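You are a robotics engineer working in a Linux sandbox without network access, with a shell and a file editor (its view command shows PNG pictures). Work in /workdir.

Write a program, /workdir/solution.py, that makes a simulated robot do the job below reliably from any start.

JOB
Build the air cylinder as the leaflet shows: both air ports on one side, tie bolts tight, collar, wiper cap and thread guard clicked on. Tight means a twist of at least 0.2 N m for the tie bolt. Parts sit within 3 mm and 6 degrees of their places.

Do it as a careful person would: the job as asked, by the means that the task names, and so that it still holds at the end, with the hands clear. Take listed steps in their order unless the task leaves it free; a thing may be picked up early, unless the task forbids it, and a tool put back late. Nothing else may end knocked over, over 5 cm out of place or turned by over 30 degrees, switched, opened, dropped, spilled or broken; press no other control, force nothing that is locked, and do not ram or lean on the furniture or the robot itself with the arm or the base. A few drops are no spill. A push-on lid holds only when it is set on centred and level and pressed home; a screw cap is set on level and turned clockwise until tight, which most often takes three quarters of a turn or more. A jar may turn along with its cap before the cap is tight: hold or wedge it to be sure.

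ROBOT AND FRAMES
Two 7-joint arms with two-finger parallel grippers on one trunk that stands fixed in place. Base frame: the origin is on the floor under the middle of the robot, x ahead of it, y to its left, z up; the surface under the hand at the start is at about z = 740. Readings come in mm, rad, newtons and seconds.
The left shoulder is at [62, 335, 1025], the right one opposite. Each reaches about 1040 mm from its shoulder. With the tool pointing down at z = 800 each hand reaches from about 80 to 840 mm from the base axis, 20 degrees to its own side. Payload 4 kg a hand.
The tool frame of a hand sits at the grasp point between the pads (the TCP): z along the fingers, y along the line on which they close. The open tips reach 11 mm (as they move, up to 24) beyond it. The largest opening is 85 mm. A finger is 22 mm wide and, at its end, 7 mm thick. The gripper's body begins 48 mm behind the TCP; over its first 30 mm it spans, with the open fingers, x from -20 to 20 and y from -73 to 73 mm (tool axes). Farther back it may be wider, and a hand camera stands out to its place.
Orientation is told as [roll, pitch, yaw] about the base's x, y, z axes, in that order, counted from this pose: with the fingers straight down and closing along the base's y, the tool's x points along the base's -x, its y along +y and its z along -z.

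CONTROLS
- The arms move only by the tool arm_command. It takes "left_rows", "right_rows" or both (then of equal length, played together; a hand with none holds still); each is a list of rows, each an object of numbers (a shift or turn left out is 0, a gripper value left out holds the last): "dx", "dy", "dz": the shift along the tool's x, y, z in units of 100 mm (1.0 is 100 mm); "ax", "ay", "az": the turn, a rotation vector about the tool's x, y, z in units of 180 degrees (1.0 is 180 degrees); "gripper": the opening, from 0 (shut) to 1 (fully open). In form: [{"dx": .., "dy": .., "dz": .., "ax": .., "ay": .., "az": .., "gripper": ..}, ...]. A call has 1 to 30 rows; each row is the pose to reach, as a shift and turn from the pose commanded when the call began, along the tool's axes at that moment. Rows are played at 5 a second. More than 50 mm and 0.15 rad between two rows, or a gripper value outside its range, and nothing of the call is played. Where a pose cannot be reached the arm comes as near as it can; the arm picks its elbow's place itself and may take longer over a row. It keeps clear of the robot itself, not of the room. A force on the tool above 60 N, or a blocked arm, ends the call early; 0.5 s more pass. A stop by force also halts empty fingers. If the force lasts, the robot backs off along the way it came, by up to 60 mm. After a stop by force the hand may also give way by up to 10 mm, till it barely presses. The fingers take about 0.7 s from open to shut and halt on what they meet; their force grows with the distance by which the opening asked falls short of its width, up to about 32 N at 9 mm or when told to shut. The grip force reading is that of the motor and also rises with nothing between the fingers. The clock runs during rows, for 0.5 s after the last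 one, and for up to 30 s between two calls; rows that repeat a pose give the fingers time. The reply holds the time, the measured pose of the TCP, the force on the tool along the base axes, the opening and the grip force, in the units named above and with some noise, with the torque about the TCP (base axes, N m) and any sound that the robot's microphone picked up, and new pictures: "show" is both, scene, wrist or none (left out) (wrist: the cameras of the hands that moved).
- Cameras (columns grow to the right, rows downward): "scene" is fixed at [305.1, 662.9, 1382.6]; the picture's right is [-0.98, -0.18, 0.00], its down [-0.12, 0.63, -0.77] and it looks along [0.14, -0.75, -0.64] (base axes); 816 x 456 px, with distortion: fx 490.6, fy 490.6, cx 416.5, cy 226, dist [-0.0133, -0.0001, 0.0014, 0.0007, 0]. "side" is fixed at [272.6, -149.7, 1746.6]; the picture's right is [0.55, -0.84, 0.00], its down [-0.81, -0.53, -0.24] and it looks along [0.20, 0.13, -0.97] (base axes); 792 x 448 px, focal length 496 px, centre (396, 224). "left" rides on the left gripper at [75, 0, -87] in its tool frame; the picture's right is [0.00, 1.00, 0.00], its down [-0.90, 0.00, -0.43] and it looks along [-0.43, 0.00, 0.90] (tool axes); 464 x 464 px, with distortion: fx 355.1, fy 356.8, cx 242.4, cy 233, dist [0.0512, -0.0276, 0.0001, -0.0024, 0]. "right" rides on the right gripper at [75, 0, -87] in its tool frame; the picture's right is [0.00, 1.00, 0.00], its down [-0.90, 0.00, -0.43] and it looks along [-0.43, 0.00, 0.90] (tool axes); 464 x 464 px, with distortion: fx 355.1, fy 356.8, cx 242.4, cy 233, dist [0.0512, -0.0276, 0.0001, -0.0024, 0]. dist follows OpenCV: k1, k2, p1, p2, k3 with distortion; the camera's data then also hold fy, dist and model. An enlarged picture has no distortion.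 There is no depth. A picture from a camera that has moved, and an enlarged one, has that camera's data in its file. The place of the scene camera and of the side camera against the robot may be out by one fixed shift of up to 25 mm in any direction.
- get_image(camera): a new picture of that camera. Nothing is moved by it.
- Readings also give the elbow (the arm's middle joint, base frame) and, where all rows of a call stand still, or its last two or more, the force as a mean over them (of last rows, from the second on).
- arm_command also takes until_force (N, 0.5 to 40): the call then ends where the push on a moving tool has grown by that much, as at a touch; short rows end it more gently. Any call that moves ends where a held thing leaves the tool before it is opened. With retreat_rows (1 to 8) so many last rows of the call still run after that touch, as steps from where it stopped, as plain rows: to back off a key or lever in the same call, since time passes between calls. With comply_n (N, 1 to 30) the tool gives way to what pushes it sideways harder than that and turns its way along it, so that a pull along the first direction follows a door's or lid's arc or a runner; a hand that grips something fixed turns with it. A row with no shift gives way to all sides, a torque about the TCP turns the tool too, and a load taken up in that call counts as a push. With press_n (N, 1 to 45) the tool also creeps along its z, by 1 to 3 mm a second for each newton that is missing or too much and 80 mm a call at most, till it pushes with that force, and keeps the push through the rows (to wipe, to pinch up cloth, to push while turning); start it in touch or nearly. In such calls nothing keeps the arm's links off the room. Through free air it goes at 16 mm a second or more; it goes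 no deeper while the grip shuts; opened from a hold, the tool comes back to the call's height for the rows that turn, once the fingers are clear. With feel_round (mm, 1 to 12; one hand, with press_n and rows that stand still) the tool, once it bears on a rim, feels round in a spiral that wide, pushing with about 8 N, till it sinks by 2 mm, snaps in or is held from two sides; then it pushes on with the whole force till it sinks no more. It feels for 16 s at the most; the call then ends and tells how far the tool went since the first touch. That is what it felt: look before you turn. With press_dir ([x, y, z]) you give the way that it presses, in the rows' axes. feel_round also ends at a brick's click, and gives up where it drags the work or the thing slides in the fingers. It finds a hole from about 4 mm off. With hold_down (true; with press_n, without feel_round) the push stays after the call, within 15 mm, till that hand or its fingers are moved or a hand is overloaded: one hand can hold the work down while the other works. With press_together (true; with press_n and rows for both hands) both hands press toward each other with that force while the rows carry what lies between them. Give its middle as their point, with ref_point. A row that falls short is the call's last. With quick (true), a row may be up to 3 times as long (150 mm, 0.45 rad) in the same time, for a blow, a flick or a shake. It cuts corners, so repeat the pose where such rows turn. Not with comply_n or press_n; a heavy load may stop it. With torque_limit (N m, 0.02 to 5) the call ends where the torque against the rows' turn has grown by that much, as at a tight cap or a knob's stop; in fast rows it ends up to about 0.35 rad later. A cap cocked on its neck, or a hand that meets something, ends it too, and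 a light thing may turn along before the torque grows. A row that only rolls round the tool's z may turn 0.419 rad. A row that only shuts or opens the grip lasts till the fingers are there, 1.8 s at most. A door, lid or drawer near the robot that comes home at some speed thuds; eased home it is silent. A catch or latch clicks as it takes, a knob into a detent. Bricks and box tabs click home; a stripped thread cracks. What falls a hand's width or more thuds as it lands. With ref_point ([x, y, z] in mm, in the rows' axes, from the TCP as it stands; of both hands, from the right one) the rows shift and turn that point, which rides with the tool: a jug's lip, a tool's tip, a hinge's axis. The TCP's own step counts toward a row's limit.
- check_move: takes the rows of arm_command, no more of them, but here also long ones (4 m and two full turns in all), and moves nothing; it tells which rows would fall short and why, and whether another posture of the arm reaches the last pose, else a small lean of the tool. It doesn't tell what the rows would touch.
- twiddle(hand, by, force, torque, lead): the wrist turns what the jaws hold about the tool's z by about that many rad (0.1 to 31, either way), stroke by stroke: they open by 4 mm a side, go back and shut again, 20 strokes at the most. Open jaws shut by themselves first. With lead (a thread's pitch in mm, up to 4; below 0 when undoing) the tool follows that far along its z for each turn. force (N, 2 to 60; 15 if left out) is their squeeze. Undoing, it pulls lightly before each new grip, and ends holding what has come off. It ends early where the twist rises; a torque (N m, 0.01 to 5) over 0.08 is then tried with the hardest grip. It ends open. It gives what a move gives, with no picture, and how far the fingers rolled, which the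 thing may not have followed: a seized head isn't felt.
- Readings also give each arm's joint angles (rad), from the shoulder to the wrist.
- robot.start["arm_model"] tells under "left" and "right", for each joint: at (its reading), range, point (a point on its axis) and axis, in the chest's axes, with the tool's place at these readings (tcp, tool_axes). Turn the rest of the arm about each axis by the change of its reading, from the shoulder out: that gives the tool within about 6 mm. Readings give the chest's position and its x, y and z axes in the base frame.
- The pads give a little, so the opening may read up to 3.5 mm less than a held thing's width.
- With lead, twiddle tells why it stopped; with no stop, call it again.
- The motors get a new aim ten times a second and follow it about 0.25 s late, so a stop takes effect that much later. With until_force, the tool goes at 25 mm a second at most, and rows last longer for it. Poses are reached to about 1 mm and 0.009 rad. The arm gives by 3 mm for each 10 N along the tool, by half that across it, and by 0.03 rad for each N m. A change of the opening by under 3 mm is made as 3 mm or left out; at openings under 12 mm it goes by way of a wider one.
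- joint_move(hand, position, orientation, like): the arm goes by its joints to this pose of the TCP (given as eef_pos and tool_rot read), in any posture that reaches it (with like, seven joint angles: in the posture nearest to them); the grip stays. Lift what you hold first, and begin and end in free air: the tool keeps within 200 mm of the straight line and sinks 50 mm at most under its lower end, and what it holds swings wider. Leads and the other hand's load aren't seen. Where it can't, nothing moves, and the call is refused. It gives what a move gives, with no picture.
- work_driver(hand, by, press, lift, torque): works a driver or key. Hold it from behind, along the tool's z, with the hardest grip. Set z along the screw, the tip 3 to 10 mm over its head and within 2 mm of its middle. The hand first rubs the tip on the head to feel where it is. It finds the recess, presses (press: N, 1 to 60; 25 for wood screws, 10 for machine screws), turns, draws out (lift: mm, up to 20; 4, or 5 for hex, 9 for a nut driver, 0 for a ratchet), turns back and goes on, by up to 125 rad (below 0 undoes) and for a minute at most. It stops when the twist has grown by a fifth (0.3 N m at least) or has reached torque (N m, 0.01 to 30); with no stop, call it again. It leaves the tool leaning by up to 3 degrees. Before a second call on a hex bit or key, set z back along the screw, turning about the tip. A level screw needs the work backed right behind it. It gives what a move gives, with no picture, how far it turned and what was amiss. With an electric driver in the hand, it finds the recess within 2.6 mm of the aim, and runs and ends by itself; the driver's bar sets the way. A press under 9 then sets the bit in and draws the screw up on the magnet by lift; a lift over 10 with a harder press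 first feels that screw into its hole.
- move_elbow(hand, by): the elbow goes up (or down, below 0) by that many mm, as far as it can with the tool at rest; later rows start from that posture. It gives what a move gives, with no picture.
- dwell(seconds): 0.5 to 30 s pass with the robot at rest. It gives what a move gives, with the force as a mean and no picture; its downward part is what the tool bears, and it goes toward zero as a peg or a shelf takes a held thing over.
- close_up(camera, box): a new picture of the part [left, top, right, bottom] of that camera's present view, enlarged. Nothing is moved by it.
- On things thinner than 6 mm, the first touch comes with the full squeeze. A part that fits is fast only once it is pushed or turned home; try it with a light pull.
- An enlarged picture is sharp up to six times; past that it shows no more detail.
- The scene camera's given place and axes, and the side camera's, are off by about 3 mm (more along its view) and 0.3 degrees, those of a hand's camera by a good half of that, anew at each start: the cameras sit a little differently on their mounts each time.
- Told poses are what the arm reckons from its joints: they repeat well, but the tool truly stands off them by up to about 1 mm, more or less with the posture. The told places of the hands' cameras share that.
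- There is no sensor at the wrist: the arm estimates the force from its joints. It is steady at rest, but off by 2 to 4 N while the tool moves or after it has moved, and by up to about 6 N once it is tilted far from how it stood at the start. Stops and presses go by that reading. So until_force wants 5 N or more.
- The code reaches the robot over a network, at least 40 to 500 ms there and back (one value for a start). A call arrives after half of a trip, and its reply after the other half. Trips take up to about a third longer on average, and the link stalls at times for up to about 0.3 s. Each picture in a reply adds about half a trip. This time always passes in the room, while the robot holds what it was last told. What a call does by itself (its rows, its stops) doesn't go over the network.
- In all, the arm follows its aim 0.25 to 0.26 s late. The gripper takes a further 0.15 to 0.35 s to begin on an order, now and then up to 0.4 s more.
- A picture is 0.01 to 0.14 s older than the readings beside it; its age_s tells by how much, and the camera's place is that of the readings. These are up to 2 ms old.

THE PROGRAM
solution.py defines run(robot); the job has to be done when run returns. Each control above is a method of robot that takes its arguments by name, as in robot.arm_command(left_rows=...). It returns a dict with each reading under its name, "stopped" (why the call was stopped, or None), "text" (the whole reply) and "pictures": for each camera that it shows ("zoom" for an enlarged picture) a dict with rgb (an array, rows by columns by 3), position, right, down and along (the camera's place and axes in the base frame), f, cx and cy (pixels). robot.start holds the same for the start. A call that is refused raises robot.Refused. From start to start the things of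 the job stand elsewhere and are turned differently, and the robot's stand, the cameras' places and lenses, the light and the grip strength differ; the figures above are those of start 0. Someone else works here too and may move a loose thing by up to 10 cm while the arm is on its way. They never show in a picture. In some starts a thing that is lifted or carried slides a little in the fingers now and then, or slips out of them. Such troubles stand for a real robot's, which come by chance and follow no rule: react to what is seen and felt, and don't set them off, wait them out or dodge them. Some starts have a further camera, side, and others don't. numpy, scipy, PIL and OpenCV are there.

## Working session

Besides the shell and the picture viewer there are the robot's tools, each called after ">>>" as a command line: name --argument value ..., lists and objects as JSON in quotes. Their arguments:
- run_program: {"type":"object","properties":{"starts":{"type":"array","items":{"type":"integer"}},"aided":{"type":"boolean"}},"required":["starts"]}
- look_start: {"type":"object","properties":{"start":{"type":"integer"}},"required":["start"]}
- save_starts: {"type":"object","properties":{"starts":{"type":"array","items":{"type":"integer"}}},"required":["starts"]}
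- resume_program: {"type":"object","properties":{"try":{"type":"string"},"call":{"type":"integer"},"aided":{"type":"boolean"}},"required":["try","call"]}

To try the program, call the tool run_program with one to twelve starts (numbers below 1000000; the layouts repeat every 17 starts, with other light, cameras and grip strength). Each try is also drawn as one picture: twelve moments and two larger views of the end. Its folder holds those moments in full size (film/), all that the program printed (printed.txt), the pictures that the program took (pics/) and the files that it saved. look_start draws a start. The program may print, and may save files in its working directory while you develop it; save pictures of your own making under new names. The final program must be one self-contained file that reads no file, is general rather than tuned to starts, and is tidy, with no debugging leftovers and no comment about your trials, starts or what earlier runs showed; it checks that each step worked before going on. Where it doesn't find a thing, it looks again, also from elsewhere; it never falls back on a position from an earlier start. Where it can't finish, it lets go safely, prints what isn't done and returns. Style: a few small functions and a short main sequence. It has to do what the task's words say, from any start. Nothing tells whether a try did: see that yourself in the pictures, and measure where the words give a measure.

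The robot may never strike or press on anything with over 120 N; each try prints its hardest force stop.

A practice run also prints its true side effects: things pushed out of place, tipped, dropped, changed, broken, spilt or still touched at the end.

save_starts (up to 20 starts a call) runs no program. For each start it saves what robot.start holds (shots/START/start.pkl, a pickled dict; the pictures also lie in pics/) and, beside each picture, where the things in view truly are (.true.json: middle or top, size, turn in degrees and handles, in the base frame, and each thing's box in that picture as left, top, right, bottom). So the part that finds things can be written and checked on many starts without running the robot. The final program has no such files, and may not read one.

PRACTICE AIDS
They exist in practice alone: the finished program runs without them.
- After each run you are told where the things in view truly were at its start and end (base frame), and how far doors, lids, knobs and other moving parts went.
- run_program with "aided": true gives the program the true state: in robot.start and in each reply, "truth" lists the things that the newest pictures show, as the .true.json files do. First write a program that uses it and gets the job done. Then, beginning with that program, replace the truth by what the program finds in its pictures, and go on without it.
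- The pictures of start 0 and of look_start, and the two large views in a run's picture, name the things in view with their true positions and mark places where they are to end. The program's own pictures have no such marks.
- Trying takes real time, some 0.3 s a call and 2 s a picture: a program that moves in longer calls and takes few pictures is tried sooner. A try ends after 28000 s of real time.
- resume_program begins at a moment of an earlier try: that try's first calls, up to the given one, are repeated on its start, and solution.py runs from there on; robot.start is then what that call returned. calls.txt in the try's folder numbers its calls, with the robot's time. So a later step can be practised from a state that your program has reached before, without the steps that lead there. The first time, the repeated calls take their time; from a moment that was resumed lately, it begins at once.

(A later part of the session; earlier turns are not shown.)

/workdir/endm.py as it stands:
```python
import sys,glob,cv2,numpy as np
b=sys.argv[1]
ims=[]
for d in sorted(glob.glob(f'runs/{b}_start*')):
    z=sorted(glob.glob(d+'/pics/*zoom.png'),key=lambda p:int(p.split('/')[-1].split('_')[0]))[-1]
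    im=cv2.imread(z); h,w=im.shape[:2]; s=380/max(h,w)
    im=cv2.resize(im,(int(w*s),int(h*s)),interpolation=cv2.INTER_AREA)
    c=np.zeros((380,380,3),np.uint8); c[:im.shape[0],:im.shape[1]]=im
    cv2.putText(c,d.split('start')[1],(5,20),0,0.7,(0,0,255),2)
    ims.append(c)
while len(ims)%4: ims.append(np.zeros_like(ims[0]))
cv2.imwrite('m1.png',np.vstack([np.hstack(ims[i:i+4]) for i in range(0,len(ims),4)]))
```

>>> run_program --starts '[142,143,144,145,146,147,148,149,150,151,152,153]'

```text
start 142: the program ran to its end; ended at 2941 s after 931 calls; force stops 0; side effects: none; picture: runs/067_start142/film.png
truly, at the start (base frame, mm): cylinder base middle [616.0, -235.0, 762.0], turned -60.0 degrees; barrel seal middle [715.0, -40.0, 755.0], turned -90.0 degrees; bumper ring middle [491.0, 211.0, 744.0], turned -171.0 degrees; piston rod middle [697.0, -440.0, 812.0], turned 86.0 degrees; piston seal middle [474.0, 279.0, 744.0], turned -176.0 degrees; guide ring middle [827.0, -166.0, 745.0], turned 28.0 degrees; magnet ring middle [559.0, 294.0, 744.0], turned 78.0 degrees; piston seal middle [453.0, -362.0, 744.0], turned 173.0 degrees; piston disc middle [745.0, 94.0, 744.0], turned -77.0 degrees; cylinder barrel middle [738.0, 299.0, 788.0], turned -8.0 degrees; stepped seal middle [624.0, -2.0, 745.0], turned -37.0 degrees; cylinder head middle [461.0, -18.0, 759.0], turned -176.0 degrees; guide bush middle [750.0, 202.0, 753.0], turned 72.0 degrees; tie bolt middle [716.0, -111.0, 826.0], turned -90.0 degrees; tie bolt middle [716.0, -167.0, 826.0], turned -90.0 degrees; tie bolt middle [716.0, -223.0, 826.0], turned -90.0 degrees
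truly, at the end (base frame, mm): cylinder base middle [524.0, 94.0, 762.0], turned -60.0 degrees; barrel seal middle [531.0, 97.0, 776.0], turned 165.0 degrees; bumper ring middle [531.0, 98.0, 784.0], turned -80.0 degrees; piston rod middle [531.0, 98.0, 852.0], turned 149.0 degrees; piston seal middle [532.0, 97.0, 825.0], turned 5.0 degrees; guide ring middle [532.0, 97.0, 808.0], turned 88.0 degrees; magnet ring middle [532.0, 98.0, 817.0], turned 80.0 degrees; piston seal middle [532.0, 97.0, 798.0], turned 24.0 degrees; piston disc middle [532.0, 97.0, 834.0], turned -33.0 degrees; cylinder barrel middle [532.0, 97.0, 826.0], turned 142.0 degrees; cylinder head middle [524.0, 93.0, 890.0], turned -60.0 degrees; guide bush middle [532.0, 98.0, 905.0], turned 117.0 degrees; tie bolt middle [542.0, 139.0, 844.0], turned -116.0 degrees; tie bolt middle [520.0, 57.0, 844.0], turned -155.0 degrees; tie bolt middle [572.0, 87.0, 844.0], turned 139.0 degrees; tie bolt middle [490.0, 109.0, 844.0], turned -107.0 degrees
[20#794] Trouble: the fingers missed the thread guard
[20#929] The cylinder is assembled.
MB 369 t 2941.3 real 2882 calls 931

start 143: the program ran to its end; ended at 2688 s after 773 calls; force stops 0; side effects: none; picture: runs/067_start143/film.png
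truly, at the start (base frame, mm): cylinder base middle [623.0, -25.0, 762.0], turned 171.0 degrees; barrel seal middle [715.0, -140.0, 755.0], turned -90.0 degrees; bumper ring middle [465.0, -129.0, 744.0], turned 85.0 degrees; piston rod middle [492.0, -518.0, 828.0], turned 138.0 degrees; piston seal middle [505.0, 38.0, 744.0], turned 45.0 degrees; guide ring middle [574.0, -188.0, 745.0], turned 134.0 degrees; magnet ring middle [649.0, 181.0, 744.0], turned -76.0 degrees; piston seal middle [661.0, -139.0, 744.0], turned -95.0 degrees; piston disc middle [515.0, 125.0, 744.0], turned -92.0 degrees; cylinder barrel middle [750.0, 185.0, 788.0], turned 44.0 degrees; stepped seal middle [640.0, 95.0, 745.0], turned 109.0 degrees; cylinder head middle [630.0, -445.0, 759.0], turned -70.0 degrees; guide bush middle [623.0, -315.0, 753.0], turned 179.0 degrees; tie bolt middle [716.0, -211.0, 826.0], turned -90.0 degrees; tie bolt middle [716.0, -267.0, 826.0], turned -90.0 degrees; tie bolt middle [716.0, -323.0, 826.0], turned -90.0 degrees
truly, at the end (base frame, mm): cylinder base middle [537.0, -50.0, 762.0], turned 169.0 degrees; barrel seal middle [535.0, -57.0, 776.0], turned 139.0 degrees; bumper ring middle [536.0, -58.0, 784.0], turned -45.0 degrees; piston rod middle [536.0, -58.0, 852.0], turned -158.0 degrees; piston seal middle [536.0, -58.0, 798.0], turned 34.0 degrees; guide ring middle [536.0, -58.0, 808.0], turned 137.0 degrees; magnet ring middle [536.0, -58.0, 817.0], turned 137.0 degrees; piston seal middle [535.0, -58.0, 825.0], turned 134.0 degrees; piston disc middle [536.0, -58.0, 834.0], turned -49.0 degrees; cylinder barrel middle [536.0, -58.0, 826.0], turned -28.0 degrees; stepped seal middle [535.0, -58.0, 872.0], turned 143.0 degrees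; cylinder head middle [537.0, -50.0, 890.0], turned 169.0 degrees; guide bush middle [536.0, -58.0, 905.0], turned -71.0 degrees; tie bolt middle [570.0, -34.0, 844.0], turned -113.0 degrees; tie bolt middle [501.0, -82.0, 844.0], turned -171.0 degrees; tie bolt middle [511.0, -23.0, 844.0], turned -110.0 degrees
[20#771] The cylinder is assembled.
MB 368 t 2687.5 real 2637 calls 773

start 144: the program ran to its end; ended at 2418 s after 713 calls; force stops 0; side effects: none; picture: runs/067_start144/film.png
truly, at the start (base frame, mm): cylinder base middle [400.0, -32.0, 762.0], turned -85.0 degrees; barrel seal middle [565.0, -140.0, 755.0], turned -90.0 degrees; bumper ring middle [327.0, -224.0, 744.0], turned 101.0 degrees; piston rod middle [466.0, -237.0, 828.0], turned 104.0 degrees; piston seal middle [592.0, 52.0, 744.0], turned 118.0 degrees; guide ring middle [488.0, -162.0, 745.0], turned 175.0 degrees; magnet ring middle [341.0, 147.0, 744.0], turned -107.0 degrees; piston seal middle [289.0, -421.0, 744.0], turned -128.0 degrees; piston disc middle [474.0, -349.0, 744.0], turned 170.0 degrees; cylinder barrel middle [558.0, -35.0, 788.0], turned -103.0 degrees; stepped seal middle [287.0, 23.0, 745.0], turned 70.0 degrees; cylinder head middle [384.0, -434.0, 759.0], turned -6.0 degrees; guide bush middle [695.0, -415.0, 753.0], turned 70.0 degrees; tie bolt middle [566.0, -211.0, 826.0], turned -90.0 degrees; tie bolt middle [566.0, -267.0, 826.0], turned -90.0 degrees; tie bolt middle [566.0, -323.0, 826.0], turned -90.0 degrees
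truly, at the end (base frame, mm): cylinder base middle [401.0, -33.0, 762.0], turned -85.0 degrees; barrel seal middle [409.0, -32.0, 776.0], turned -55.0 degrees; bumper ring middle [409.0, -32.0, 784.0], turned 62.0 degrees; piston rod middle [410.0, -32.0, 852.0], turned 172.0 degrees; piston seal middle [410.0, -32.0, 798.0], turned 65.0 degrees; guide ring middle [410.0, -33.0, 808.0], turned -59.0 degrees; magnet ring middle [410.0, -32.0, 817.0], turned -88.0 degrees; piston seal middle [410.0, -32.0, 825.0], turned 163.0 degrees; piston disc middle [410.0, -32.0, 834.0], turned -47.0 degrees; cylinder barrel middle [410.0, -33.0, 826.0], turned -37.0 degrees; stepped seal middle [410.0, -33.0, 873.0], turned -76.0 degrees; cylinder head middle [402.0, -33.0, 890.0], turned -85.0 degrees; guide bush middle [410.0, -32.0, 905.0], turned 165.0 degrees; tie bolt middle [377.0, -5.0, 844.0], turned -96.0 degrees; tie bolt middle [441.0, -60.0, 844.0], turned -105.0 degrees; tie bolt middle [382.0, -65.0, 844.0], turned 0.0 degrees
[20#711] The cylinder is assembled.
MB 377 t 2417.5 real 2425 calls 713

start 145: the program ran to its end; ended at 2635 s after 733 calls; force stops 0; side effects: none; picture: runs/067_start145/film.png
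truly, at the start (base frame, mm): cylinder base middle [462.0, 77.0, 762.0], turned -91.0 degrees; barrel seal middle [565.0, -40.0, 755.0], turned -90.0 degrees; bumper ring middle [317.0, 109.0, 744.0], turned -20.0 degrees; piston rod middle [723.0, -178.0, 828.0], turned 71.0 degrees; piston seal middle [363.0, 29.0, 744.0], turned -176.0 degrees; guide ring middle [379.0, -285.0, 745.0], turned 63.0 degrees; magnet ring middle [423.0, 239.0, 744.0], turned 103.0 degrees; piston seal middle [314.0, -128.0, 744.0], turned -96.0 degrees; piston disc middle [366.0, -45.0, 744.0], turned -107.0 degrees; cylinder barrel middle [332.0, 191.0, 788.0], turned 87.0 degrees; stepped seal middle [601.0, 49.0, 745.0], turned -86.0 degrees; cylinder head middle [453.0, -174.0, 759.0], turned -91.0 degrees; guide bush middle [552.0, 167.0, 753.0], turned -60.0 degrees; tie bolt middle [566.0, -111.0, 826.0], turned -90.0 degrees; tie bolt middle [566.0, -167.0, 826.0], turned -90.0 degrees; tie bolt middle [566.0, -223.0, 826.0], turned -90.0 degrees
truly, at the end (base frame, mm): cylinder base middle [463.0, 78.0, 762.0], turned -90.0 degrees; barrel seal middle [471.0, 78.0, 776.0], turned 164.0 degrees; bumper ring middle [471.0, 78.0, 784.0], turned 51.0 degrees; piston rod middle [471.0, 77.0, 852.0], turned 100.0 degrees; piston seal middle [471.0, 78.0, 825.0], turned 48.0 degrees; guide ring middle [471.0, 77.0, 808.0], turned -118.0 degrees; magnet ring middle [471.0, 77.0, 817.0], turned 146.0 degrees; piston seal middle [471.0, 77.0, 798.0], turned 158.0 degrees; piston disc middle [471.0, 77.0, 834.0], turned -94.0 degrees; cylinder barrel middle [471.0, 78.0, 826.0], turned 147.0 degrees; stepped seal middle [472.0, 77.0, 873.0], turned 94.0 degrees; cylinder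 head middle [463.0, 77.0, 890.0], turned -90.0 degrees; guide bush middle [472.0, 77.0, 905.0], turned -61.0 degrees; tie bolt middle [441.0, 108.0, 844.0], turned -124.0 degrees; tie bolt middle [501.0, 107.0, 844.0], turned -163.0 degrees; tie bolt middle [501.0, 47.0, 844.0], turned 177.0 degrees
[20#731] The cylinder is assembled.
MB 383 t 2634.7 real 2620 calls 733

start 146: the program ran to its end; ended at 2628 s after 791 calls; force stops 0; side effects: none; picture: runs/067_start146/film.png
truly, at the start (base frame, mm): cylinder base middle [718.0, 28.0, 762.0], turned 88.0 degrees; barrel seal middle [715.0, -90.0, 755.0], turned -90.0 degrees; bumper ring middle [444.0, 36.0, 744.0], turned 152.0 degrees; piston rod middle [594.0, -174.0, 828.0], turned 145.0 degrees; piston seal middle [515.0, 187.0, 744.0], turned 8.0 degrees; guide ring middle [513.0, -282.0, 745.0], turned 23.0 degrees; magnet ring middle [539.0, 78.0, 744.0], turned -147.0 degrees; piston seal middle [463.0, -79.0, 744.0], turned -24.0 degrees; piston disc middle [612.0, -330.0, 744.0], turned -66.0 degrees; cylinder barrel middle [667.0, 275.0, 788.0], turned 71.0 degrees; stepped seal middle [617.0, 184.0, 745.0], turned -172.0 degrees; cylinder head middle [817.0, -281.0, 759.0], turned -75.0 degrees; guide bush middle [635.0, 98.0, 753.0], turned 78.0 degrees; tie bolt middle [716.0, -161.0, 826.0], turned -90.0 degrees; tie bolt middle [716.0, -217.0, 826.0], turned -90.0 degrees; tie bolt middle [716.0, -273.0, 826.0], turned -90.0 degrees
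truly, at the end (base frame, mm): cylinder base middle [643.0, -28.0, 762.0], turned 90.0 degrees; barrel seal middle [635.0, -28.0, 776.0], turned -165.0 degrees; bumper ring middle [635.0, -28.0, 784.0], turned 59.0 degrees; piston rod middle [635.0, -28.0, 852.0], turned 161.0 degrees; piston seal middle [635.0, -27.0, 825.0], turned -36.0 degrees; guide ring middle [635.0, -27.0, 808.0], turned -155.0 degrees; magnet ring middle [635.0, -27.0, 817.0], turned -161.0 degrees; piston seal middle [635.0, -27.0, 798.0], turned -37.0 degrees; piston disc middle [635.0, -27.0, 834.0], turned 139.0 degrees; cylinder barrel middle [635.0, -27.0, 826.0], turned 71.0 degrees; stepped seal middle [635.0, -27.0, 872.0], turned 52.0 degrees; cylinder head middle [643.0, -28.0, 890.0], turned 90.0 degrees; guide bush middle [635.0, -27.0, 905.0], turned 17.0 degrees; tie bolt middle [605.0, -58.0, 844.0], turned -156.0 degrees; tie bolt middle [605.0, 2.0, 844.0], turned 123.0 degrees; tie bolt middle [665.0, -58.0, 844.0], turned -120.0 degrees
[20#789] The cylinder is assembled.
MB 352 t 2627.8 real 2746 calls 791

start 147: the program ran to its end; ended at 2716 s after 826 calls; force stops 0; side effects: none; picture: runs/067_start147/film.png
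truly, at the start (base frame, mm): cylinder base middle [462.0, 72.0, 762.0], turned -92.0 degrees; barrel seal middle [565.0, -40.0, 755.0], turned -90.0 degrees; bumper ring middle [356.0, -7.0, 744.0], turned -136.0 degrees; piston rod middle [666.0, -235.0, 828.0], turned -177.0 degrees; piston seal middle [320.0, -105.0, 744.0], turned 89.0 degrees; guide ring middle [389.0, -197.0, 745.0], turned 57.0 degrees; magnet ring middle [421.0, 212.0, 744.0], turned -61.0 degrees; piston seal middle [299.0, -213.0, 744.0], turned -16.0 degrees; piston disc middle [307.0, 158.0, 744.0], turned -60.0 degrees; cylinder barrel middle [452.0, -94.0, 788.0], turned -150.0 degrees; stepped seal middle [572.0, 288.0, 745.0], turned -163.0 degrees; cylinder head middle [446.0, -365.0, 759.0], turned -113.0 degrees; guide bush middle [534.0, 196.0, 753.0], turned 2.0 degrees; tie bolt middle [566.0, -111.0, 826.0], turned -90.0 degrees; tie bolt middle [566.0, -167.0, 826.0], turned -90.0 degrees; tie bolt middle [566.0, -223.0, 826.0], turned -90.0 degrees
truly, at the end (base frame, mm): cylinder base middle [462.0, 72.0, 762.0], turned -93.0 degrees; barrel seal middle [471.0, 72.0, 776.0], turned -78.0 degrees; bumper ring middle [471.0, 72.0, 784.0], turned -108.0 degrees; piston rod middle [471.0, 72.0, 852.0], turned -168.0 degrees; piston seal middle [471.0, 71.0, 825.0], turned 67.0 degrees; guide ring middle [471.0, 72.0, 808.0], turned -145.0 degrees; magnet ring middle [471.0, 72.0, 817.0], turned -70.0 degrees; piston seal middle [471.0, 72.0, 798.0], turned 172.0 degrees; piston disc middle [471.0, 72.0, 834.0], turned -22.0 degrees; cylinder barrel middle [471.0, 72.0, 826.0], turned 55.0 degrees; stepped seal middle [471.0, 72.0, 873.0], turned 119.0 degrees; cylinder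 head middle [463.0, 72.0, 890.0], turned -93.0 degrees; guide bush middle [471.0, 72.0, 905.0], turned -77.0 degrees; tie bolt middle [499.0, 41.0, 844.0], turned -27.0 degrees; tie bolt middle [502.0, 101.0, 844.0], turned -166.0 degrees; tie bolt middle [442.0, 103.0, 844.0], turned -9.0 degrees
[2#100] Trouble: the bumper ring is not seen in the fingers
[20#824] The cylinder is assembled.
MB 382 t 2716.4 real 2587 calls 826

start 148: the program ran to its end; ended at 2850 s after 856 calls; force stops 0; side effects: none; picture: runs/067_start148/film.png
truly, at the start (base frame, mm): cylinder base middle [502.0, -117.0, 762.0], turned 148.0 degrees; barrel seal middle [715.0, -90.0, 755.0], turned -90.0 degrees; bumper ring middle [509.0, -246.0, 744.0], turned -7.0 degrees; piston rod middle [869.0, -270.0, 828.0], turned -106.0 degrees; piston seal middle [555.0, -386.0, 744.0], turned -59.0 degrees; guide ring middle [461.0, -443.0, 745.0], turned -35.0 degrees; magnet ring middle [414.0, 109.0, 744.0], turned 92.0 degrees; piston seal middle [416.0, -256.0, 744.0], turned 124.0 degrees; piston disc middle [787.0, -199.0, 744.0], turned 5.0 degrees; cylinder barrel middle [725.0, 126.0, 788.0], turned 152.0 degrees; stepped seal middle [669.0, 241.0, 745.0], turned 73.0 degrees; cylinder head middle [604.0, -266.0, 759.0], turned -90.0 degrees; guide bush middle [461.0, -332.0, 753.0], turned -133.0 degrees; tie bolt middle [716.0, -161.0, 826.0], turned -90.0 degrees; tie bolt middle [716.0, -217.0, 826.0], turned -90.0 degrees; tie bolt middle [716.0, -273.0, 826.0], turned -90.0 degrees
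truly, at the end (base frame, mm): cylinder base middle [503.0, -118.0, 762.0], turned 147.0 degrees; barrel seal middle [498.0, -125.0, 776.0], turned 162.0 degrees; bumper ring middle [499.0, -124.0, 784.0], turned 31.0 degrees; piston rod middle [499.0, -125.0, 852.0], turned -175.0 degrees; piston seal middle [498.0, -125.0, 825.0], turned 89.0 degrees; guide ring middle [498.0, -125.0, 808.0], turned 171.0 degrees; magnet ring middle [498.0, -125.0, 817.0], turned 104.0 degrees; piston seal middle [498.0, -125.0, 798.0], turned -76.0 degrees; piston disc middle [499.0, -125.0, 834.0], turned -81.0 degrees; cylinder barrel middle [498.0, -125.0, 826.0], turned 92.0 degrees; stepped seal middle [498.0, -125.0, 873.0], turned 70.0 degrees; cylinder head middle [502.0, -118.0, 890.0], turned 147.0 degrees; guide bush middle [498.0, -125.0, 905.0], turned -166.0 degrees; tie bolt middle [540.0, -115.0, 844.0], turned -129.0 degrees; tie bolt middle [457.0, -134.0, 844.0], turned 143.0 degrees; tie bolt middle [508.0, -166.0, 844.0], turned -127.0 degrees
[3#159] Trouble: the piston rod slipped out of the fingers
[20#854] The cylinder is assembled.
MB 385 t 2850.3 real 2776 calls 856

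start 149: the program ran to its end; ended at 3399 s after 1025 calls; force stops 0; side effects: none; picture: runs/067_start149/film.png
truly, at the start (base frame, mm): cylinder base middle [529.0, 18.0, 762.0], turned -76.0 degrees; barrel seal middle [665.0, -40.0, 755.0], turned -90.0 degrees; bumper ring middle [557.0, -108.0, 744.0], turned 36.0 degrees; piston rod middle [823.0, -310.0, 828.0], turned 9.0 degrees; piston seal middle [406.0, 201.0, 744.0], turned -171.0 degrees; guide ring middle [461.0, -395.0, 745.0], turned 147.0 degrees; magnet ring middle [510.0, 196.0, 744.0], turned 31.0 degrees; piston seal middle [416.0, 47.0, 744.0], turned 139.0 degrees; piston disc middle [746.0, -235.0, 744.0], turned -107.0 degrees; cylinder barrel middle [490.0, 322.0, 788.0], turned 81.0 degrees; stepped seal middle [620.0, 305.0, 745.0], turned 109.0 degrees; cylinder head middle [568.0, -279.0, 759.0], turned 133.0 degrees; guide bush middle [595.0, 195.0, 753.0], turned -56.0 degrees; tie bolt middle [666.0, -111.0, 826.0], turned -90.0 degrees; tie bolt middle [666.0, -167.0, 826.0], turned -90.0 degrees; tie bolt middle [666.0, -223.0, 826.0], turned -90.0 degrees
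truly, at the end (base frame, mm): cylinder base middle [529.0, 18.0, 762.0], turned -77.0 degrees; barrel seal middle [537.0, 19.0, 776.0], turned 147.0 degrees; bumper ring middle [538.0, 20.0, 784.0], turned -88.0 degrees; piston rod middle [538.0, 20.0, 852.0], turned 84.0 degrees; piston seal middle [538.0, 20.0, 798.0], turned 4.0 degrees; guide ring middle [538.0, 20.0, 808.0], turned -134.0 degrees; magnet ring middle [538.0, 19.0, 817.0], turned -152.0 degrees; piston seal middle [538.0, 20.0, 825.0], turned 1.0 degrees; piston disc middle [538.0, 20.0, 834.0], turned -91.0 degrees; cylinder barrel middle [538.0, 20.0, 826.0], turned -162.0 degrees; stepped seal middle [538.0, 20.0, 872.0], turned 177.0 degrees; cylinder head middle [530.0, 18.0, 890.0], turned -77.0 degrees; guide bush middle [538.0, 19.0, 905.0], turned 2.0 degrees; tie bolt middle [573.0, -3.0, 844.0], turned 110.0 degrees; tie bolt middle [501.0, 42.0, 844.0], turned -153.0 degrees; tie bolt middle [559.0, 56.0, 844.0], turned -152.0 degrees
[5#203] Trouble: the guide ring slipped out of the fingers
[8#352] Trouble: the piston disc slipped out of the fingers
[8#437] Trouble: the piston disc slipped out of the fingers
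[11#600] Trouble: the stepped seal is not where it was
[20#1023] The cylinder is assembled.
MB 370 t 3399.0 real 3083 calls 1025

start 150: the program ran to its end; ended at 4206 s after 1451 calls; force stops 0; side effects: cyl bolt0 on the floor; picture: runs/067_start150/film.png
truly, at the start (base frame, mm): cylinder base middle [439.0, 55.0, 762.0], turned -91.0 degrees; barrel seal middle [565.0, -40.0, 755.0], turned -90.0 degrees; bumper ring middle [329.0, 21.0, 744.0], turned 67.0 degrees; piston rod middle [305.0, -250.0, 828.0], turned -81.0 degrees; piston seal middle [497.0, -89.0, 744.0], turned 93.0 degrees; guide ring middle [676.0, -219.0, 745.0], turned 137.0 degrees; magnet ring middle [468.0, 269.0, 744.0], turned -135.0 degrees; piston seal middle [540.0, 37.0, 744.0], turned 50.0 degrees; piston disc middle [416.0, -58.0, 744.0], turned 12.0 degrees; cylinder barrel middle [348.0, 254.0, 788.0], turned -74.0 degrees; stepped seal middle [571.0, 134.0, 745.0], turned -150.0 degrees; cylinder head middle [433.0, -257.0, 759.0], turned -83.0 degrees; guide bush middle [299.0, 131.0, 753.0], turned -132.0 degrees; tie bolt middle [566.0, -111.0, 826.0], turned -90.0 degrees; tie bolt middle [566.0, -167.0, 826.0], turned -90.0 degrees; tie bolt middle [566.0, -223.0, 826.0], turned -90.0 degrees
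truly, at the end (base frame, mm): cylinder base middle [440.0, 55.0, 762.0], turned -91.0 degrees; barrel seal middle [447.0, 55.0, 776.0], turned 134.0 degrees; bumper ring middle [448.0, 55.0, 784.0], turned 78.0 degrees; piston rod middle [448.0, 55.0, 852.0], turned -173.0 degrees; piston seal middle [448.0, 55.0, 798.0], turned -152.0 degrees; guide ring middle [449.0, 55.0, 808.0], turned 151.0 degrees; magnet ring middle [449.0, 55.0, 817.0], turned -62.0 degrees; piston seal middle [448.0, 55.0, 825.0], turned 19.0 degrees; piston disc middle [449.0, 55.0, 834.0], turned 84.0 degrees; cylinder barrel middle [448.0, 55.0, 826.0], turned -164.0 degrees; stepped seal middle [448.0, 55.0, 873.0], turned -76.0 degrees; cylinder head middle [440.0, 55.0, 890.0], turned -91.0 degrees; guide bush middle [298.0, 131.0, 753.0], turned -133.0 degrees; tie bolt middle [379.0, -21.0, 8.0], turned 103.0 degrees; tie bolt middle [478.0, 24.0, 851.0], turned -31.0 degrees; tie bolt middle [478.0, 84.0, 851.0], turned -121.0 degrees
[6#208] Trouble: the magnet ring slipped out of the fingers
[10#388] Trouble: the barrel slipped out of the fingers
[16#639] Trouble: the tie bolt slipped out of the fingers
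[16#694] Trouble: the tie bolt slipped out of the fingers
[16#782] Trouble: a tie bolt is not found
[16#884] Trouble: a tie bolt is not found
[16#977] Trouble: a tie bolt is not found
[16#1067] Trouble: a tie bolt is not found
[16#1162] Trouble: a tie bolt is not found
[16#1259] Trouble: a tie bolt is not found
[16#1352] Trouble: a tie bolt is not found
[16#1449] Trouble: a tie bolt is not found
[16#1449] Not done: set in tie bolt 4; tighten the tie bolts; mount the guide bush; mount the wiper 
MB 398 t 4205.8 real 2103 calls 1451

start 151: the program ran to its end; ended at 2711 s after 820 calls; force stops 0; side effects: none; picture: runs/067_start151/film.png
truly, at the start (base frame, mm): cylinder base middle [551.0, 29.0, 762.0], turned -90.0 degrees; barrel seal middle [715.0, -90.0, 755.0], turned -90.0 degrees; bumper ring middle [505.0, 153.0, 744.0], turned 32.0 degrees; piston rod middle [495.0, -227.0, 828.0], turned -156.0 degrees; piston seal middle [616.0, -88.0, 744.0], turned 160.0 degrees; guide ring middle [468.0, -379.0, 745.0], turned 161.0 degrees; magnet ring middle [657.0, 100.0, 744.0], turned -80.0 degrees; piston seal middle [644.0, 16.0, 744.0], turned 105.0 degrees; piston disc middle [724.0, 17.0, 744.0], turned 5.0 degrees; cylinder barrel middle [556.0, 233.0, 788.0], turned -12.0 degrees; stepped seal middle [422.0, 178.0, 745.0], turned -37.0 degrees; cylinder head middle [584.0, -333.0, 759.0], turned -100.0 degrees; guide bush middle [656.0, 161.0, 753.0], turned -60.0 degrees; tie bolt middle [716.0, -161.0, 826.0], turned -90.0 degrees; tie bolt middle [716.0, -217.0, 826.0], turned -90.0 degrees; tie bolt middle [716.0, -273.0, 826.0], turned -90.0 degrees
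truly, at the end (base frame, mm): cylinder base middle [551.0, 29.0, 762.0], turned -90.0 degrees; barrel seal middle [559.0, 29.0, 776.0], turned 135.0 degrees; bumper ring middle [559.0, 29.0, 784.0], turned 3.0 degrees; piston rod middle [559.0, 29.0, 852.0], turned -56.0 degrees; piston seal middle [559.0, 29.0, 798.0], turned -161.0 degrees; guide ring middle [560.0, 29.0, 808.0], turned -9.0 degrees; magnet ring middle [559.0, 28.0, 817.0], turned -85.0 degrees; piston seal middle [559.0, 29.0, 825.0], turned 115.0 degrees; piston disc middle [559.0, 29.0, 834.0], turned 47.0 degrees; cylinder barrel middle [560.0, 28.0, 826.0], turned -45.0 degrees; stepped seal middle [559.0, 29.0, 873.0], turned -128.0 degrees; cylinder head middle [551.0, 28.0, 890.0], turned -90.0 degrees; guide bush middle [559.0, 29.0, 905.0], turned 15.0 degrees; tie bolt middle [529.0, -1.0, 844.0], turned -168.0 degrees; tie bolt middle [589.0, 59.0, 844.0], turned -166.0 degrees; tie bolt middle [589.0, -1.0, 844.0], turned -102.0 degrees
[6#207] Trouble: the fingers do not get down round the magnet ring
[20#818] The cylinder is assembled.
MB 376 t 2710.5 real 2630 calls 820

start 152: the program ran to its end; ended at 2877 s after 845 calls; force stops 0; side effects: none; picture: runs/067_start152/film.png
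truly, at the start (base frame, mm): cylinder base middle [557.0, -6.0, 762.0], turned 179.0 degrees; barrel seal middle [665.0, -90.0, 755.0], turned -90.0 degrees; bumper ring middle [710.0, 132.0, 744.0], turned -137.0 degrees; piston rod middle [810.0, -404.0, 756.0], turned 81.0 degrees; piston seal middle [539.0, 122.0, 744.0], turned -74.0 degrees; guide ring middle [545.0, -179.0, 745.0], turned 94.0 degrees; magnet ring middle [635.0, 116.0, 744.0], turned -174.0 degrees; piston seal middle [445.0, -102.0, 744.0], turned -143.0 degrees; piston disc middle [406.0, -313.0, 744.0], turned 63.0 degrees; cylinder barrel middle [699.0, 29.0, 788.0], turned -76.0 degrees; stepped seal middle [447.0, 124.0, 745.0], turned 79.0 degrees; cylinder head middle [523.0, -320.0, 759.0], turned -115.0 degrees; guide bush middle [376.0, -8.0, 753.0], turned 178.0 degrees; tie bolt middle [666.0, -161.0, 826.0], turned -90.0 degrees; tie bolt middle [666.0, -217.0, 826.0], turned -90.0 degrees; tie bolt middle [666.0, -273.0, 826.0], turned -90.0 degrees
truly, at the end (base frame, mm): cylinder base middle [558.0, -6.0, 762.0], turned 179.0 degrees; barrel seal middle [558.0, -15.0, 776.0], turned 45.0 degrees; bumper ring middle [558.0, -15.0, 784.0], turned 100.0 degrees; piston rod middle [558.0, -15.0, 852.0], turned 123.0 degrees; piston seal middle [558.0, -14.0, 798.0], turned -90.0 degrees; guide ring middle [559.0, -14.0, 808.0], turned -103.0 degrees; magnet ring middle [558.0, -14.0, 817.0], turned 156.0 degrees; piston seal middle [558.0, -14.0, 825.0], turned -144.0 degrees; piston disc middle [558.0, -14.0, 834.0], turned -27.0 degrees; cylinder barrel middle [559.0, -14.0, 826.0], turned -135.0 degrees; stepped seal middle [558.0, -14.0, 872.0], turned -69.0 degrees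; cylinder head middle [558.0, -7.0, 890.0], turned 179.0 degrees; guide bush middle [558.0, -15.0, 905.0], turned 43.0 degrees; tie bolt middle [588.0, -45.0, 844.0], turned -175.0 degrees; tie bolt middle [528.0, 16.0, 844.0], turned 119.0 degrees; tie bolt middle [588.0, 15.0, 844.0], turned -106.0 degrees
[11#435] Trouble: the stepped seal is not seen in the fingers
[20#843] The cylinder is assembled.
MB 387 t 2876.4 real 2824 calls 845

start 153: the program ran to its end; ended at 2584 s after 756 calls; force stops 0; side effects: none; picture: runs/067_start153/film.png
truly, at the start (base frame, mm): cylinder base middle [439.0, 129.0, 762.0], turned -89.0 degrees; barrel seal middle [565.0, -40.0, 755.0], turned -90.0 degrees; bumper ring middle [342.0, 76.0, 744.0], turned -72.0 degrees; piston rod middle [309.0, -172.0, 828.0], turned -171.0 degrees; piston seal middle [372.0, -254.0, 744.0], turned -135.0 degrees; guide ring middle [477.0, -140.0, 745.0], turned -15.0 degrees; magnet ring middle [317.0, 264.0, 744.0], turned 68.0 degrees; piston seal middle [393.0, -172.0, 744.0], turned 82.0 degrees; piston disc middle [365.0, -69.0, 744.0], turned -164.0 degrees; cylinder barrel middle [508.0, 306.0, 788.0], turned 102.0 degrees; stepped seal middle [560.0, 150.0, 745.0], turned 162.0 degrees; cylinder head middle [414.0, -362.0, 759.0], turned 96.0 degrees; guide bush middle [652.0, -257.0, 753.0], turned 63.0 degrees; tie bolt middle [566.0, -111.0, 826.0], turned -90.0 degrees; tie bolt middle [566.0, -167.0, 826.0], turned -90.0 degrees; tie bolt middle [566.0, -223.0, 826.0], turned -90.0 degrees
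truly, at the end (base frame, mm): cylinder base middle [440.0, 130.0, 762.0], turned -89.0 degrees; barrel seal middle [448.0, 130.0, 776.0], turned -59.0 degrees; bumper ring middle [448.0, 131.0, 784.0], turned -72.0 degrees; piston rod middle [448.0, 130.0, 852.0], turned -32.0 degrees; piston seal middle [448.0, 130.0, 825.0], turned 94.0 degrees; guide ring middle [447.0, 130.0, 808.0], turned 170.0 degrees; magnet ring middle [448.0, 130.0, 817.0], turned -138.0 degrees; piston seal middle [447.0, 130.0, 798.0], turned -33.0 degrees; piston disc middle [448.0, 130.0, 834.0], turned 111.0 degrees; cylinder barrel middle [448.0, 130.0, 826.0], turned -2.0 degrees; stepped seal middle [448.0, 130.0, 873.0], turned 103.0 degrees; cylinder head middle [440.0, 130.0, 890.0], turned -89.0 degrees; guide bush middle [449.0, 130.0, 905.0], turned -101.0 degrees; tie bolt middle [477.0, 161.0, 844.0], turned -23.0 degrees; tie bolt middle [478.0, 101.0, 844.0], turned -141.0 degrees; tie bolt middle [418.0, 100.0, 844.0], turned -177.0 degrees
[20#754] The cylinder is assembled.
MB 389 t 2583.7 real 2531 calls 756
```

```bash
cd /workdir && python3 endm.py 067 && cat lg.sh && ./lg.sh 067_150 625 700 | cut -c1-260
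```

```text
#!/bin/bash
# lg.sh run_start from to
d=$(ls -d runs/${1/_/_start})
awk -v a=$2 -v b=$3 '/^  #/{c=substr($1,2)+0} c>=a && c<=b' $d/log.txt | sed -e 's/arm_c/c/; s/until_force=/uf/; s/  */ /g' | cut -c1-${4:-170}
 #625 close_up left
 fit head [447.72 54.51 871.74] moved [ 0.31 -0.93 0.74] rot [ 0. -0. 179.1] score 0.64 col 0.99 vis 0.52
>> pick tie bolt [ 566.86 -113.1 745.5 ] left cost 1.5 lean 0.07 rise 0
 #626 joint l t1704.0 n0 p[566.4, -112.3, 972.0] F[0.1, 2.4, -0.4] w85.0
 #627 c l t1706.0 n2 uf12 p[566.0, -111.9, 962.1] F[1.2, 1.5, -1.0] w39.2
 #628 close_up left
 fit tie bolt [ 566.73 -112.89 745.9 ] moved [-0.13 0.22 0.4 ] rot [ 0. 0. -0.] score 0.57 col 0.99 vis 1.00
 #629 c l t1708.0 n2 p[566.5, -112.1, 952.1] F[-0.1, 1.9, -0.4] w39.2
 #630 c l t1711.3 n12 uf6 p[566.2, -112.0, 911.7] F[1.0, 2.2, -1.3] w39.2
 #631 c l t1713.7 n4 p[566.3, -112.0, 912.2] F[1.2, 2.1, -1.0] w24.8
 #632 c l t1715.9 n6 p[565.8, -111.9, 931.7] F[0.2, 1.8, 0.1] w24.8
 #633 c l t1717.6 n4 p[566.4, -112.2, 962.2] F[0.4, 1.7, -2.6] w24.8
>> put goal [418.19 84.97 770. ] entry 940
 #634 c l t1719.2 n3 p[565.9, -112.0, 1002.6] F[1.5, 1.4, -2.2] w24.8
 #635 c l t1720.7 n3 p[566.6, -111.8, 1044.5] F[0.3, 3.2, -2.6] w24.8
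 #636 c l t1722.2 n3 p[566.5, -112.2, 1085.6] F[-0.9, 1.4, -1.0] w24.8
 #637 c l t1723.7 n3 p[566.0, -112.3, 1126.5] F[1.4, 2.0, -2.0] w24.8
 #638 joint l t1726.4 n0 p[484.7, 15.6, 1141.3] F[-1.1, 4.3, -0.7] w0.0 STOP stopped (left hand): the held thing left the tool; the commanded pose HEARD thud, thud
 #639 c l t1728.8 n4 p[484.9, 14.1, 1139.5] F[-0.9, 2.8, -1.0] w32.9
!! Trouble: the tie bolt slipped out of the fingers
>> survey 
 #640 joint l t1732.0 n0 p[239.4, 329.9, 1120.1] F[0.6, 1.7, 0.3] w32.9
 #641 c l t1734.1 n2 uf12 p[239.8, 329.8, 1120.1] F[0.6, 1.6, 0.3] w84.7
 #642 joint l t1737.4 n0 p[420.1, 179.6, 1078.8] F[-1.5, 1.6, -0.2] w84.7
 #643 c l t1738.7 n2 uf12 p[420.1, 180.1, 1079.1] F[-1.5, 1.5, 0.1] w84.7
 #644 get_image left
 #645 joint l t1742.2 n0 p[669.6, 180.2, 1078.9] F[-1.9, -0.7, 0.2] w84.7
 #646 c l t1743.7 n2 uf12 p[669.7, 180.1, 1079.6] F[-1.8, -0.6, 0.3] w84.7
 #647 get_image left
 #648 joint l t1747.8 n0 p[419.8, -79.8, 1079.4] F[-1.4, 1.6, -0.1] w84.7
 #649 c l t1749.2 n2 uf12 p[419.7, -79.9, 1079.4] F[-1.5, 1.6, 0.0] w84.7
 #650 get_image left
 #651 joint l t1754.2 n0 p[239.7, 330.2, 1120.4] F[0.6, 0.1, -2.0] w84.7
 #652 c l t1755.5 n2 uf12 p[240.1, 330.1, 1120.3] F[0.6, 0.0, -1.8] w84.7
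 #653 joint r t1758.8 n0 p[670.2, -99.4, 1078.6] F[0.1, -0.8, 2.6] w85.0
 #654 c r t1760.3 n2 uf12 p[669.8, -99.9, 1078.8] F[0.3, -0.7, 2.8] w85.0
 #655 get_image right
 #656 joint r t1763.7 n0 p[689.7, -360.0, 1079.2] F[0.4, -1.4, 0.2] w85.0
 #657 c r t1764.9 n2 uf12 p[689.7, -359.9, 1079.4] F[0.4, -1.4, 0.3] w85.0
 #658 get_image right
 #659 joint r t1768.7 n0 p[420.3, -349.9, 1079.1] F[0.7, -2.3, 1.4] w85.0
 #660 c r t1770.0 n2 uf12 p[420.2, -349.9, 1079.1] F[0.7, -2.3, 1.4] w85.0
 #661 get_image right
<< survey missing ['tie bolt'] rack [564.5 -40.5 740. ] base [448. 55. 740.] 0.00; barrel seal [448. 55. 774.] 0.00; bumper ring [448. 55. 780.] 0.00; piston rod [448. 55
>> inspect 
 #662 joint r t1778.7 n0 p[418.7, 39.8, 1032.9] F[2.6, -0.2, -0.8] w85.0
 #663 c r t1780.0 n2 uf12 p[418.5, 39.7, 1033.2] F[2.5, -0.2, -0.8] w85.0
 #664 close_up right
 fit head [447.49 55.26 870.51] moved [-0.23 0.74 -0.49] rot [ -0. 0. 179.3] score 0.68 col 0.88 vis 0.54
 #665 close_up right
 fit tie bolt [415.61 77.67 791.42] moved [-1.57 -7.58 0.42] rot [ -2.9 0.2 179.3] score 0.07 col 0.98 vis 1.00
 #666 joint r t1789.0 n0 p[239.6, -329.8, 1119.6] F[2.6, 0.8, -0.1] w85.0
 #667 c r t1790.2 n2 uf12 p[239.8, -329.8, 1119.5] F[2.5, 0.7, -0.1] w85.0
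 #668 joint l t1797.6 n0 p[372.4, 85.8, 1033.6] F[-0.3, 2.1, -1.2] w84.7
 #669 c l t1799.0 n2 uf12 p[372.4, 85.9, 1033.7] F[-0.3, 2.1, -1.1] w84.7
 #670 close_up left
 fit head [447.9 54.72 871.55] moved [ 0.41 -0.53 0.55] rot [ 0. -0. 179.2] score 0.64 col 0.99 vis 0.52
 #671 close_up left
 fit tie bolt [403.67 95.26 784.04] moved [-14.28 9.29 2.04] rot [ 3.6 5.2 179.4] score 0.08 col 1.00 vis 1.00
<< inspect None
 judged 0.09 dz 12.0 col 1.00 vis 1.00
 #672 joint l t1821.7 n0 p[506.3, -94.3, 971.7] F[-0.2, 1.4, -0.2] w84.7
 #673 c l t1824.7 n3 uf12 p[506.4, -94.3, 925.9] F[0.7, 1.9, 0.4] w84.7
 #674 close_up left
 #675 c l t1827.0 n3 p[506.3, -94.1, 971.6] F[0.3, 1.5, -0.6] w84.7
 #676 joint l t1838.3 n0 p[382.8, -145.8, 971.8] F[0.4, 2.0, -0.8] w84.7
 #677 c l t1841.2 n3 uf12 p[382.4, -145.9, 926.1] F[-1.1, 1.4, 0.6] w84.7
 #678 close_up left
 #679 c l t1843.6 n3 p[382.0, -145.2, 972.2] F[0.9, 2.5, -0.5] w84.7
 #680 joint l t1850.3 n0 p[472.9, -177.1, 971.9] F[-0.7, 1.2, -0.1] w84.7
 #681 c l t1852.8 n2 uf12 p[472.6, -176.9, 937.0] F[-1.0, 0.3, -0.7] w84.7
 #682 close_up left
<< identify tie bolt near [ 455. -146. 749.] views 3 score 0.45 (array([ 455.45, -145.69, 748.14]), array([-0.01, 1. , 0.06])) 2s
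<< best_plan cost inf 0s
<< plan_aside tie bolt cost 1.9 (array([476.5, -70.5, 752.7]), array([-1., 0., 0.]), 24.8) 2s
>> set_aside 
>> pick tie bolt [ 456.09 -225.64 743.27] left cost 1.9 lean 0.18 rise 0
 #683 c l t1858.8 n2 p[473.0, -176.8, 972.4] F[0.0, 1.5, -0.8] w84.7
 #684 joint l t1861.7 n0 p[458.2, -74.1, 980.2] F[0.4, 0.6, 1.0] w84.7
 #685 c l t1868.6 n5 uf12 p[457.8, -73.5, 839.5] F[-1.0, 2.0, -0.7] w38.8
 #686 close_up left
 fit tie bolt [ 456.47 -225.76 743.23] moved [ 0.38 -0.12 -0.04] rot [-57.2 -0.5 3.4] score 0.42 col 0.96 vis 0.70
 #687 c l t1870.6 n2 p[458.3, -74.2, 830.0] F[-1.3, 2.3, -0.1] w38.8
 #688 c l t1875.0 n17 uf6 p[458.0, -74.1, 769.7] F[-0.3, 1.4, 1.6] w38.8
 #689 c l t1877.3 n4 p[458.1, -74.3, 770.1] F[0.0, 1.4, 1.6] w24.8
 #690 c l t1879.5 n6 p[458.3, -74.3, 789.5] F[-0.7, 1.0, -0.3] w24.8
 #691 c l t1881.4 n5 p[457.9, -73.9, 840.3] F[-0.3, 1.5, -1.5] w24.8
>> put goal [476.5 -70.5 752.7] entry 753
 #692 c l t1883.3 n5 p[458.5, -74.0, 991.5] F[-0.3, 1.7, 0.0] w24.8
 #693 joint l t1888.7 n0 p[336.0, -74.6, 992.6] F[-0.8, 0.9, -0.2] w0.0 STOP stopped (left hand): the held thing left the tool; the commanded pose HEARD thud, thud
 #694 c l t1891.1 n4 p[336.0, -74.5, 992.6] F[-0.7, 1.1, -0.3] w32.9 HEARD thud
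!! Trouble: the tie bolt slipped out of the fingers
>> survey 
 #695 joint l t1894.8 n0 p[239.2, 330.2, 1120.0] F[0.0, 0.8, -1.5] w32.9
 #696 c l t1896.7 n2 uf12 p[239.4, 330.2, 1120.1] F[-0.1, 0.8, -1.5] w85.0
 #697 joint l t1899.8 n0 p[370.1, 239.8, 1079.0] F[-1.0, 1.2, -0.4] w85.0
 #698 c l t1901.2 n2 uf12 p[370.1, 240.1, 1079.2] F[-1.0, 1.3, -0.4] w85.0
 #699 get_image left
 #700 joint l t1904.6 n0 p[619.6, 240.2, 1078.9] F[-2.2, 0.8, 1.6] w85.0
```

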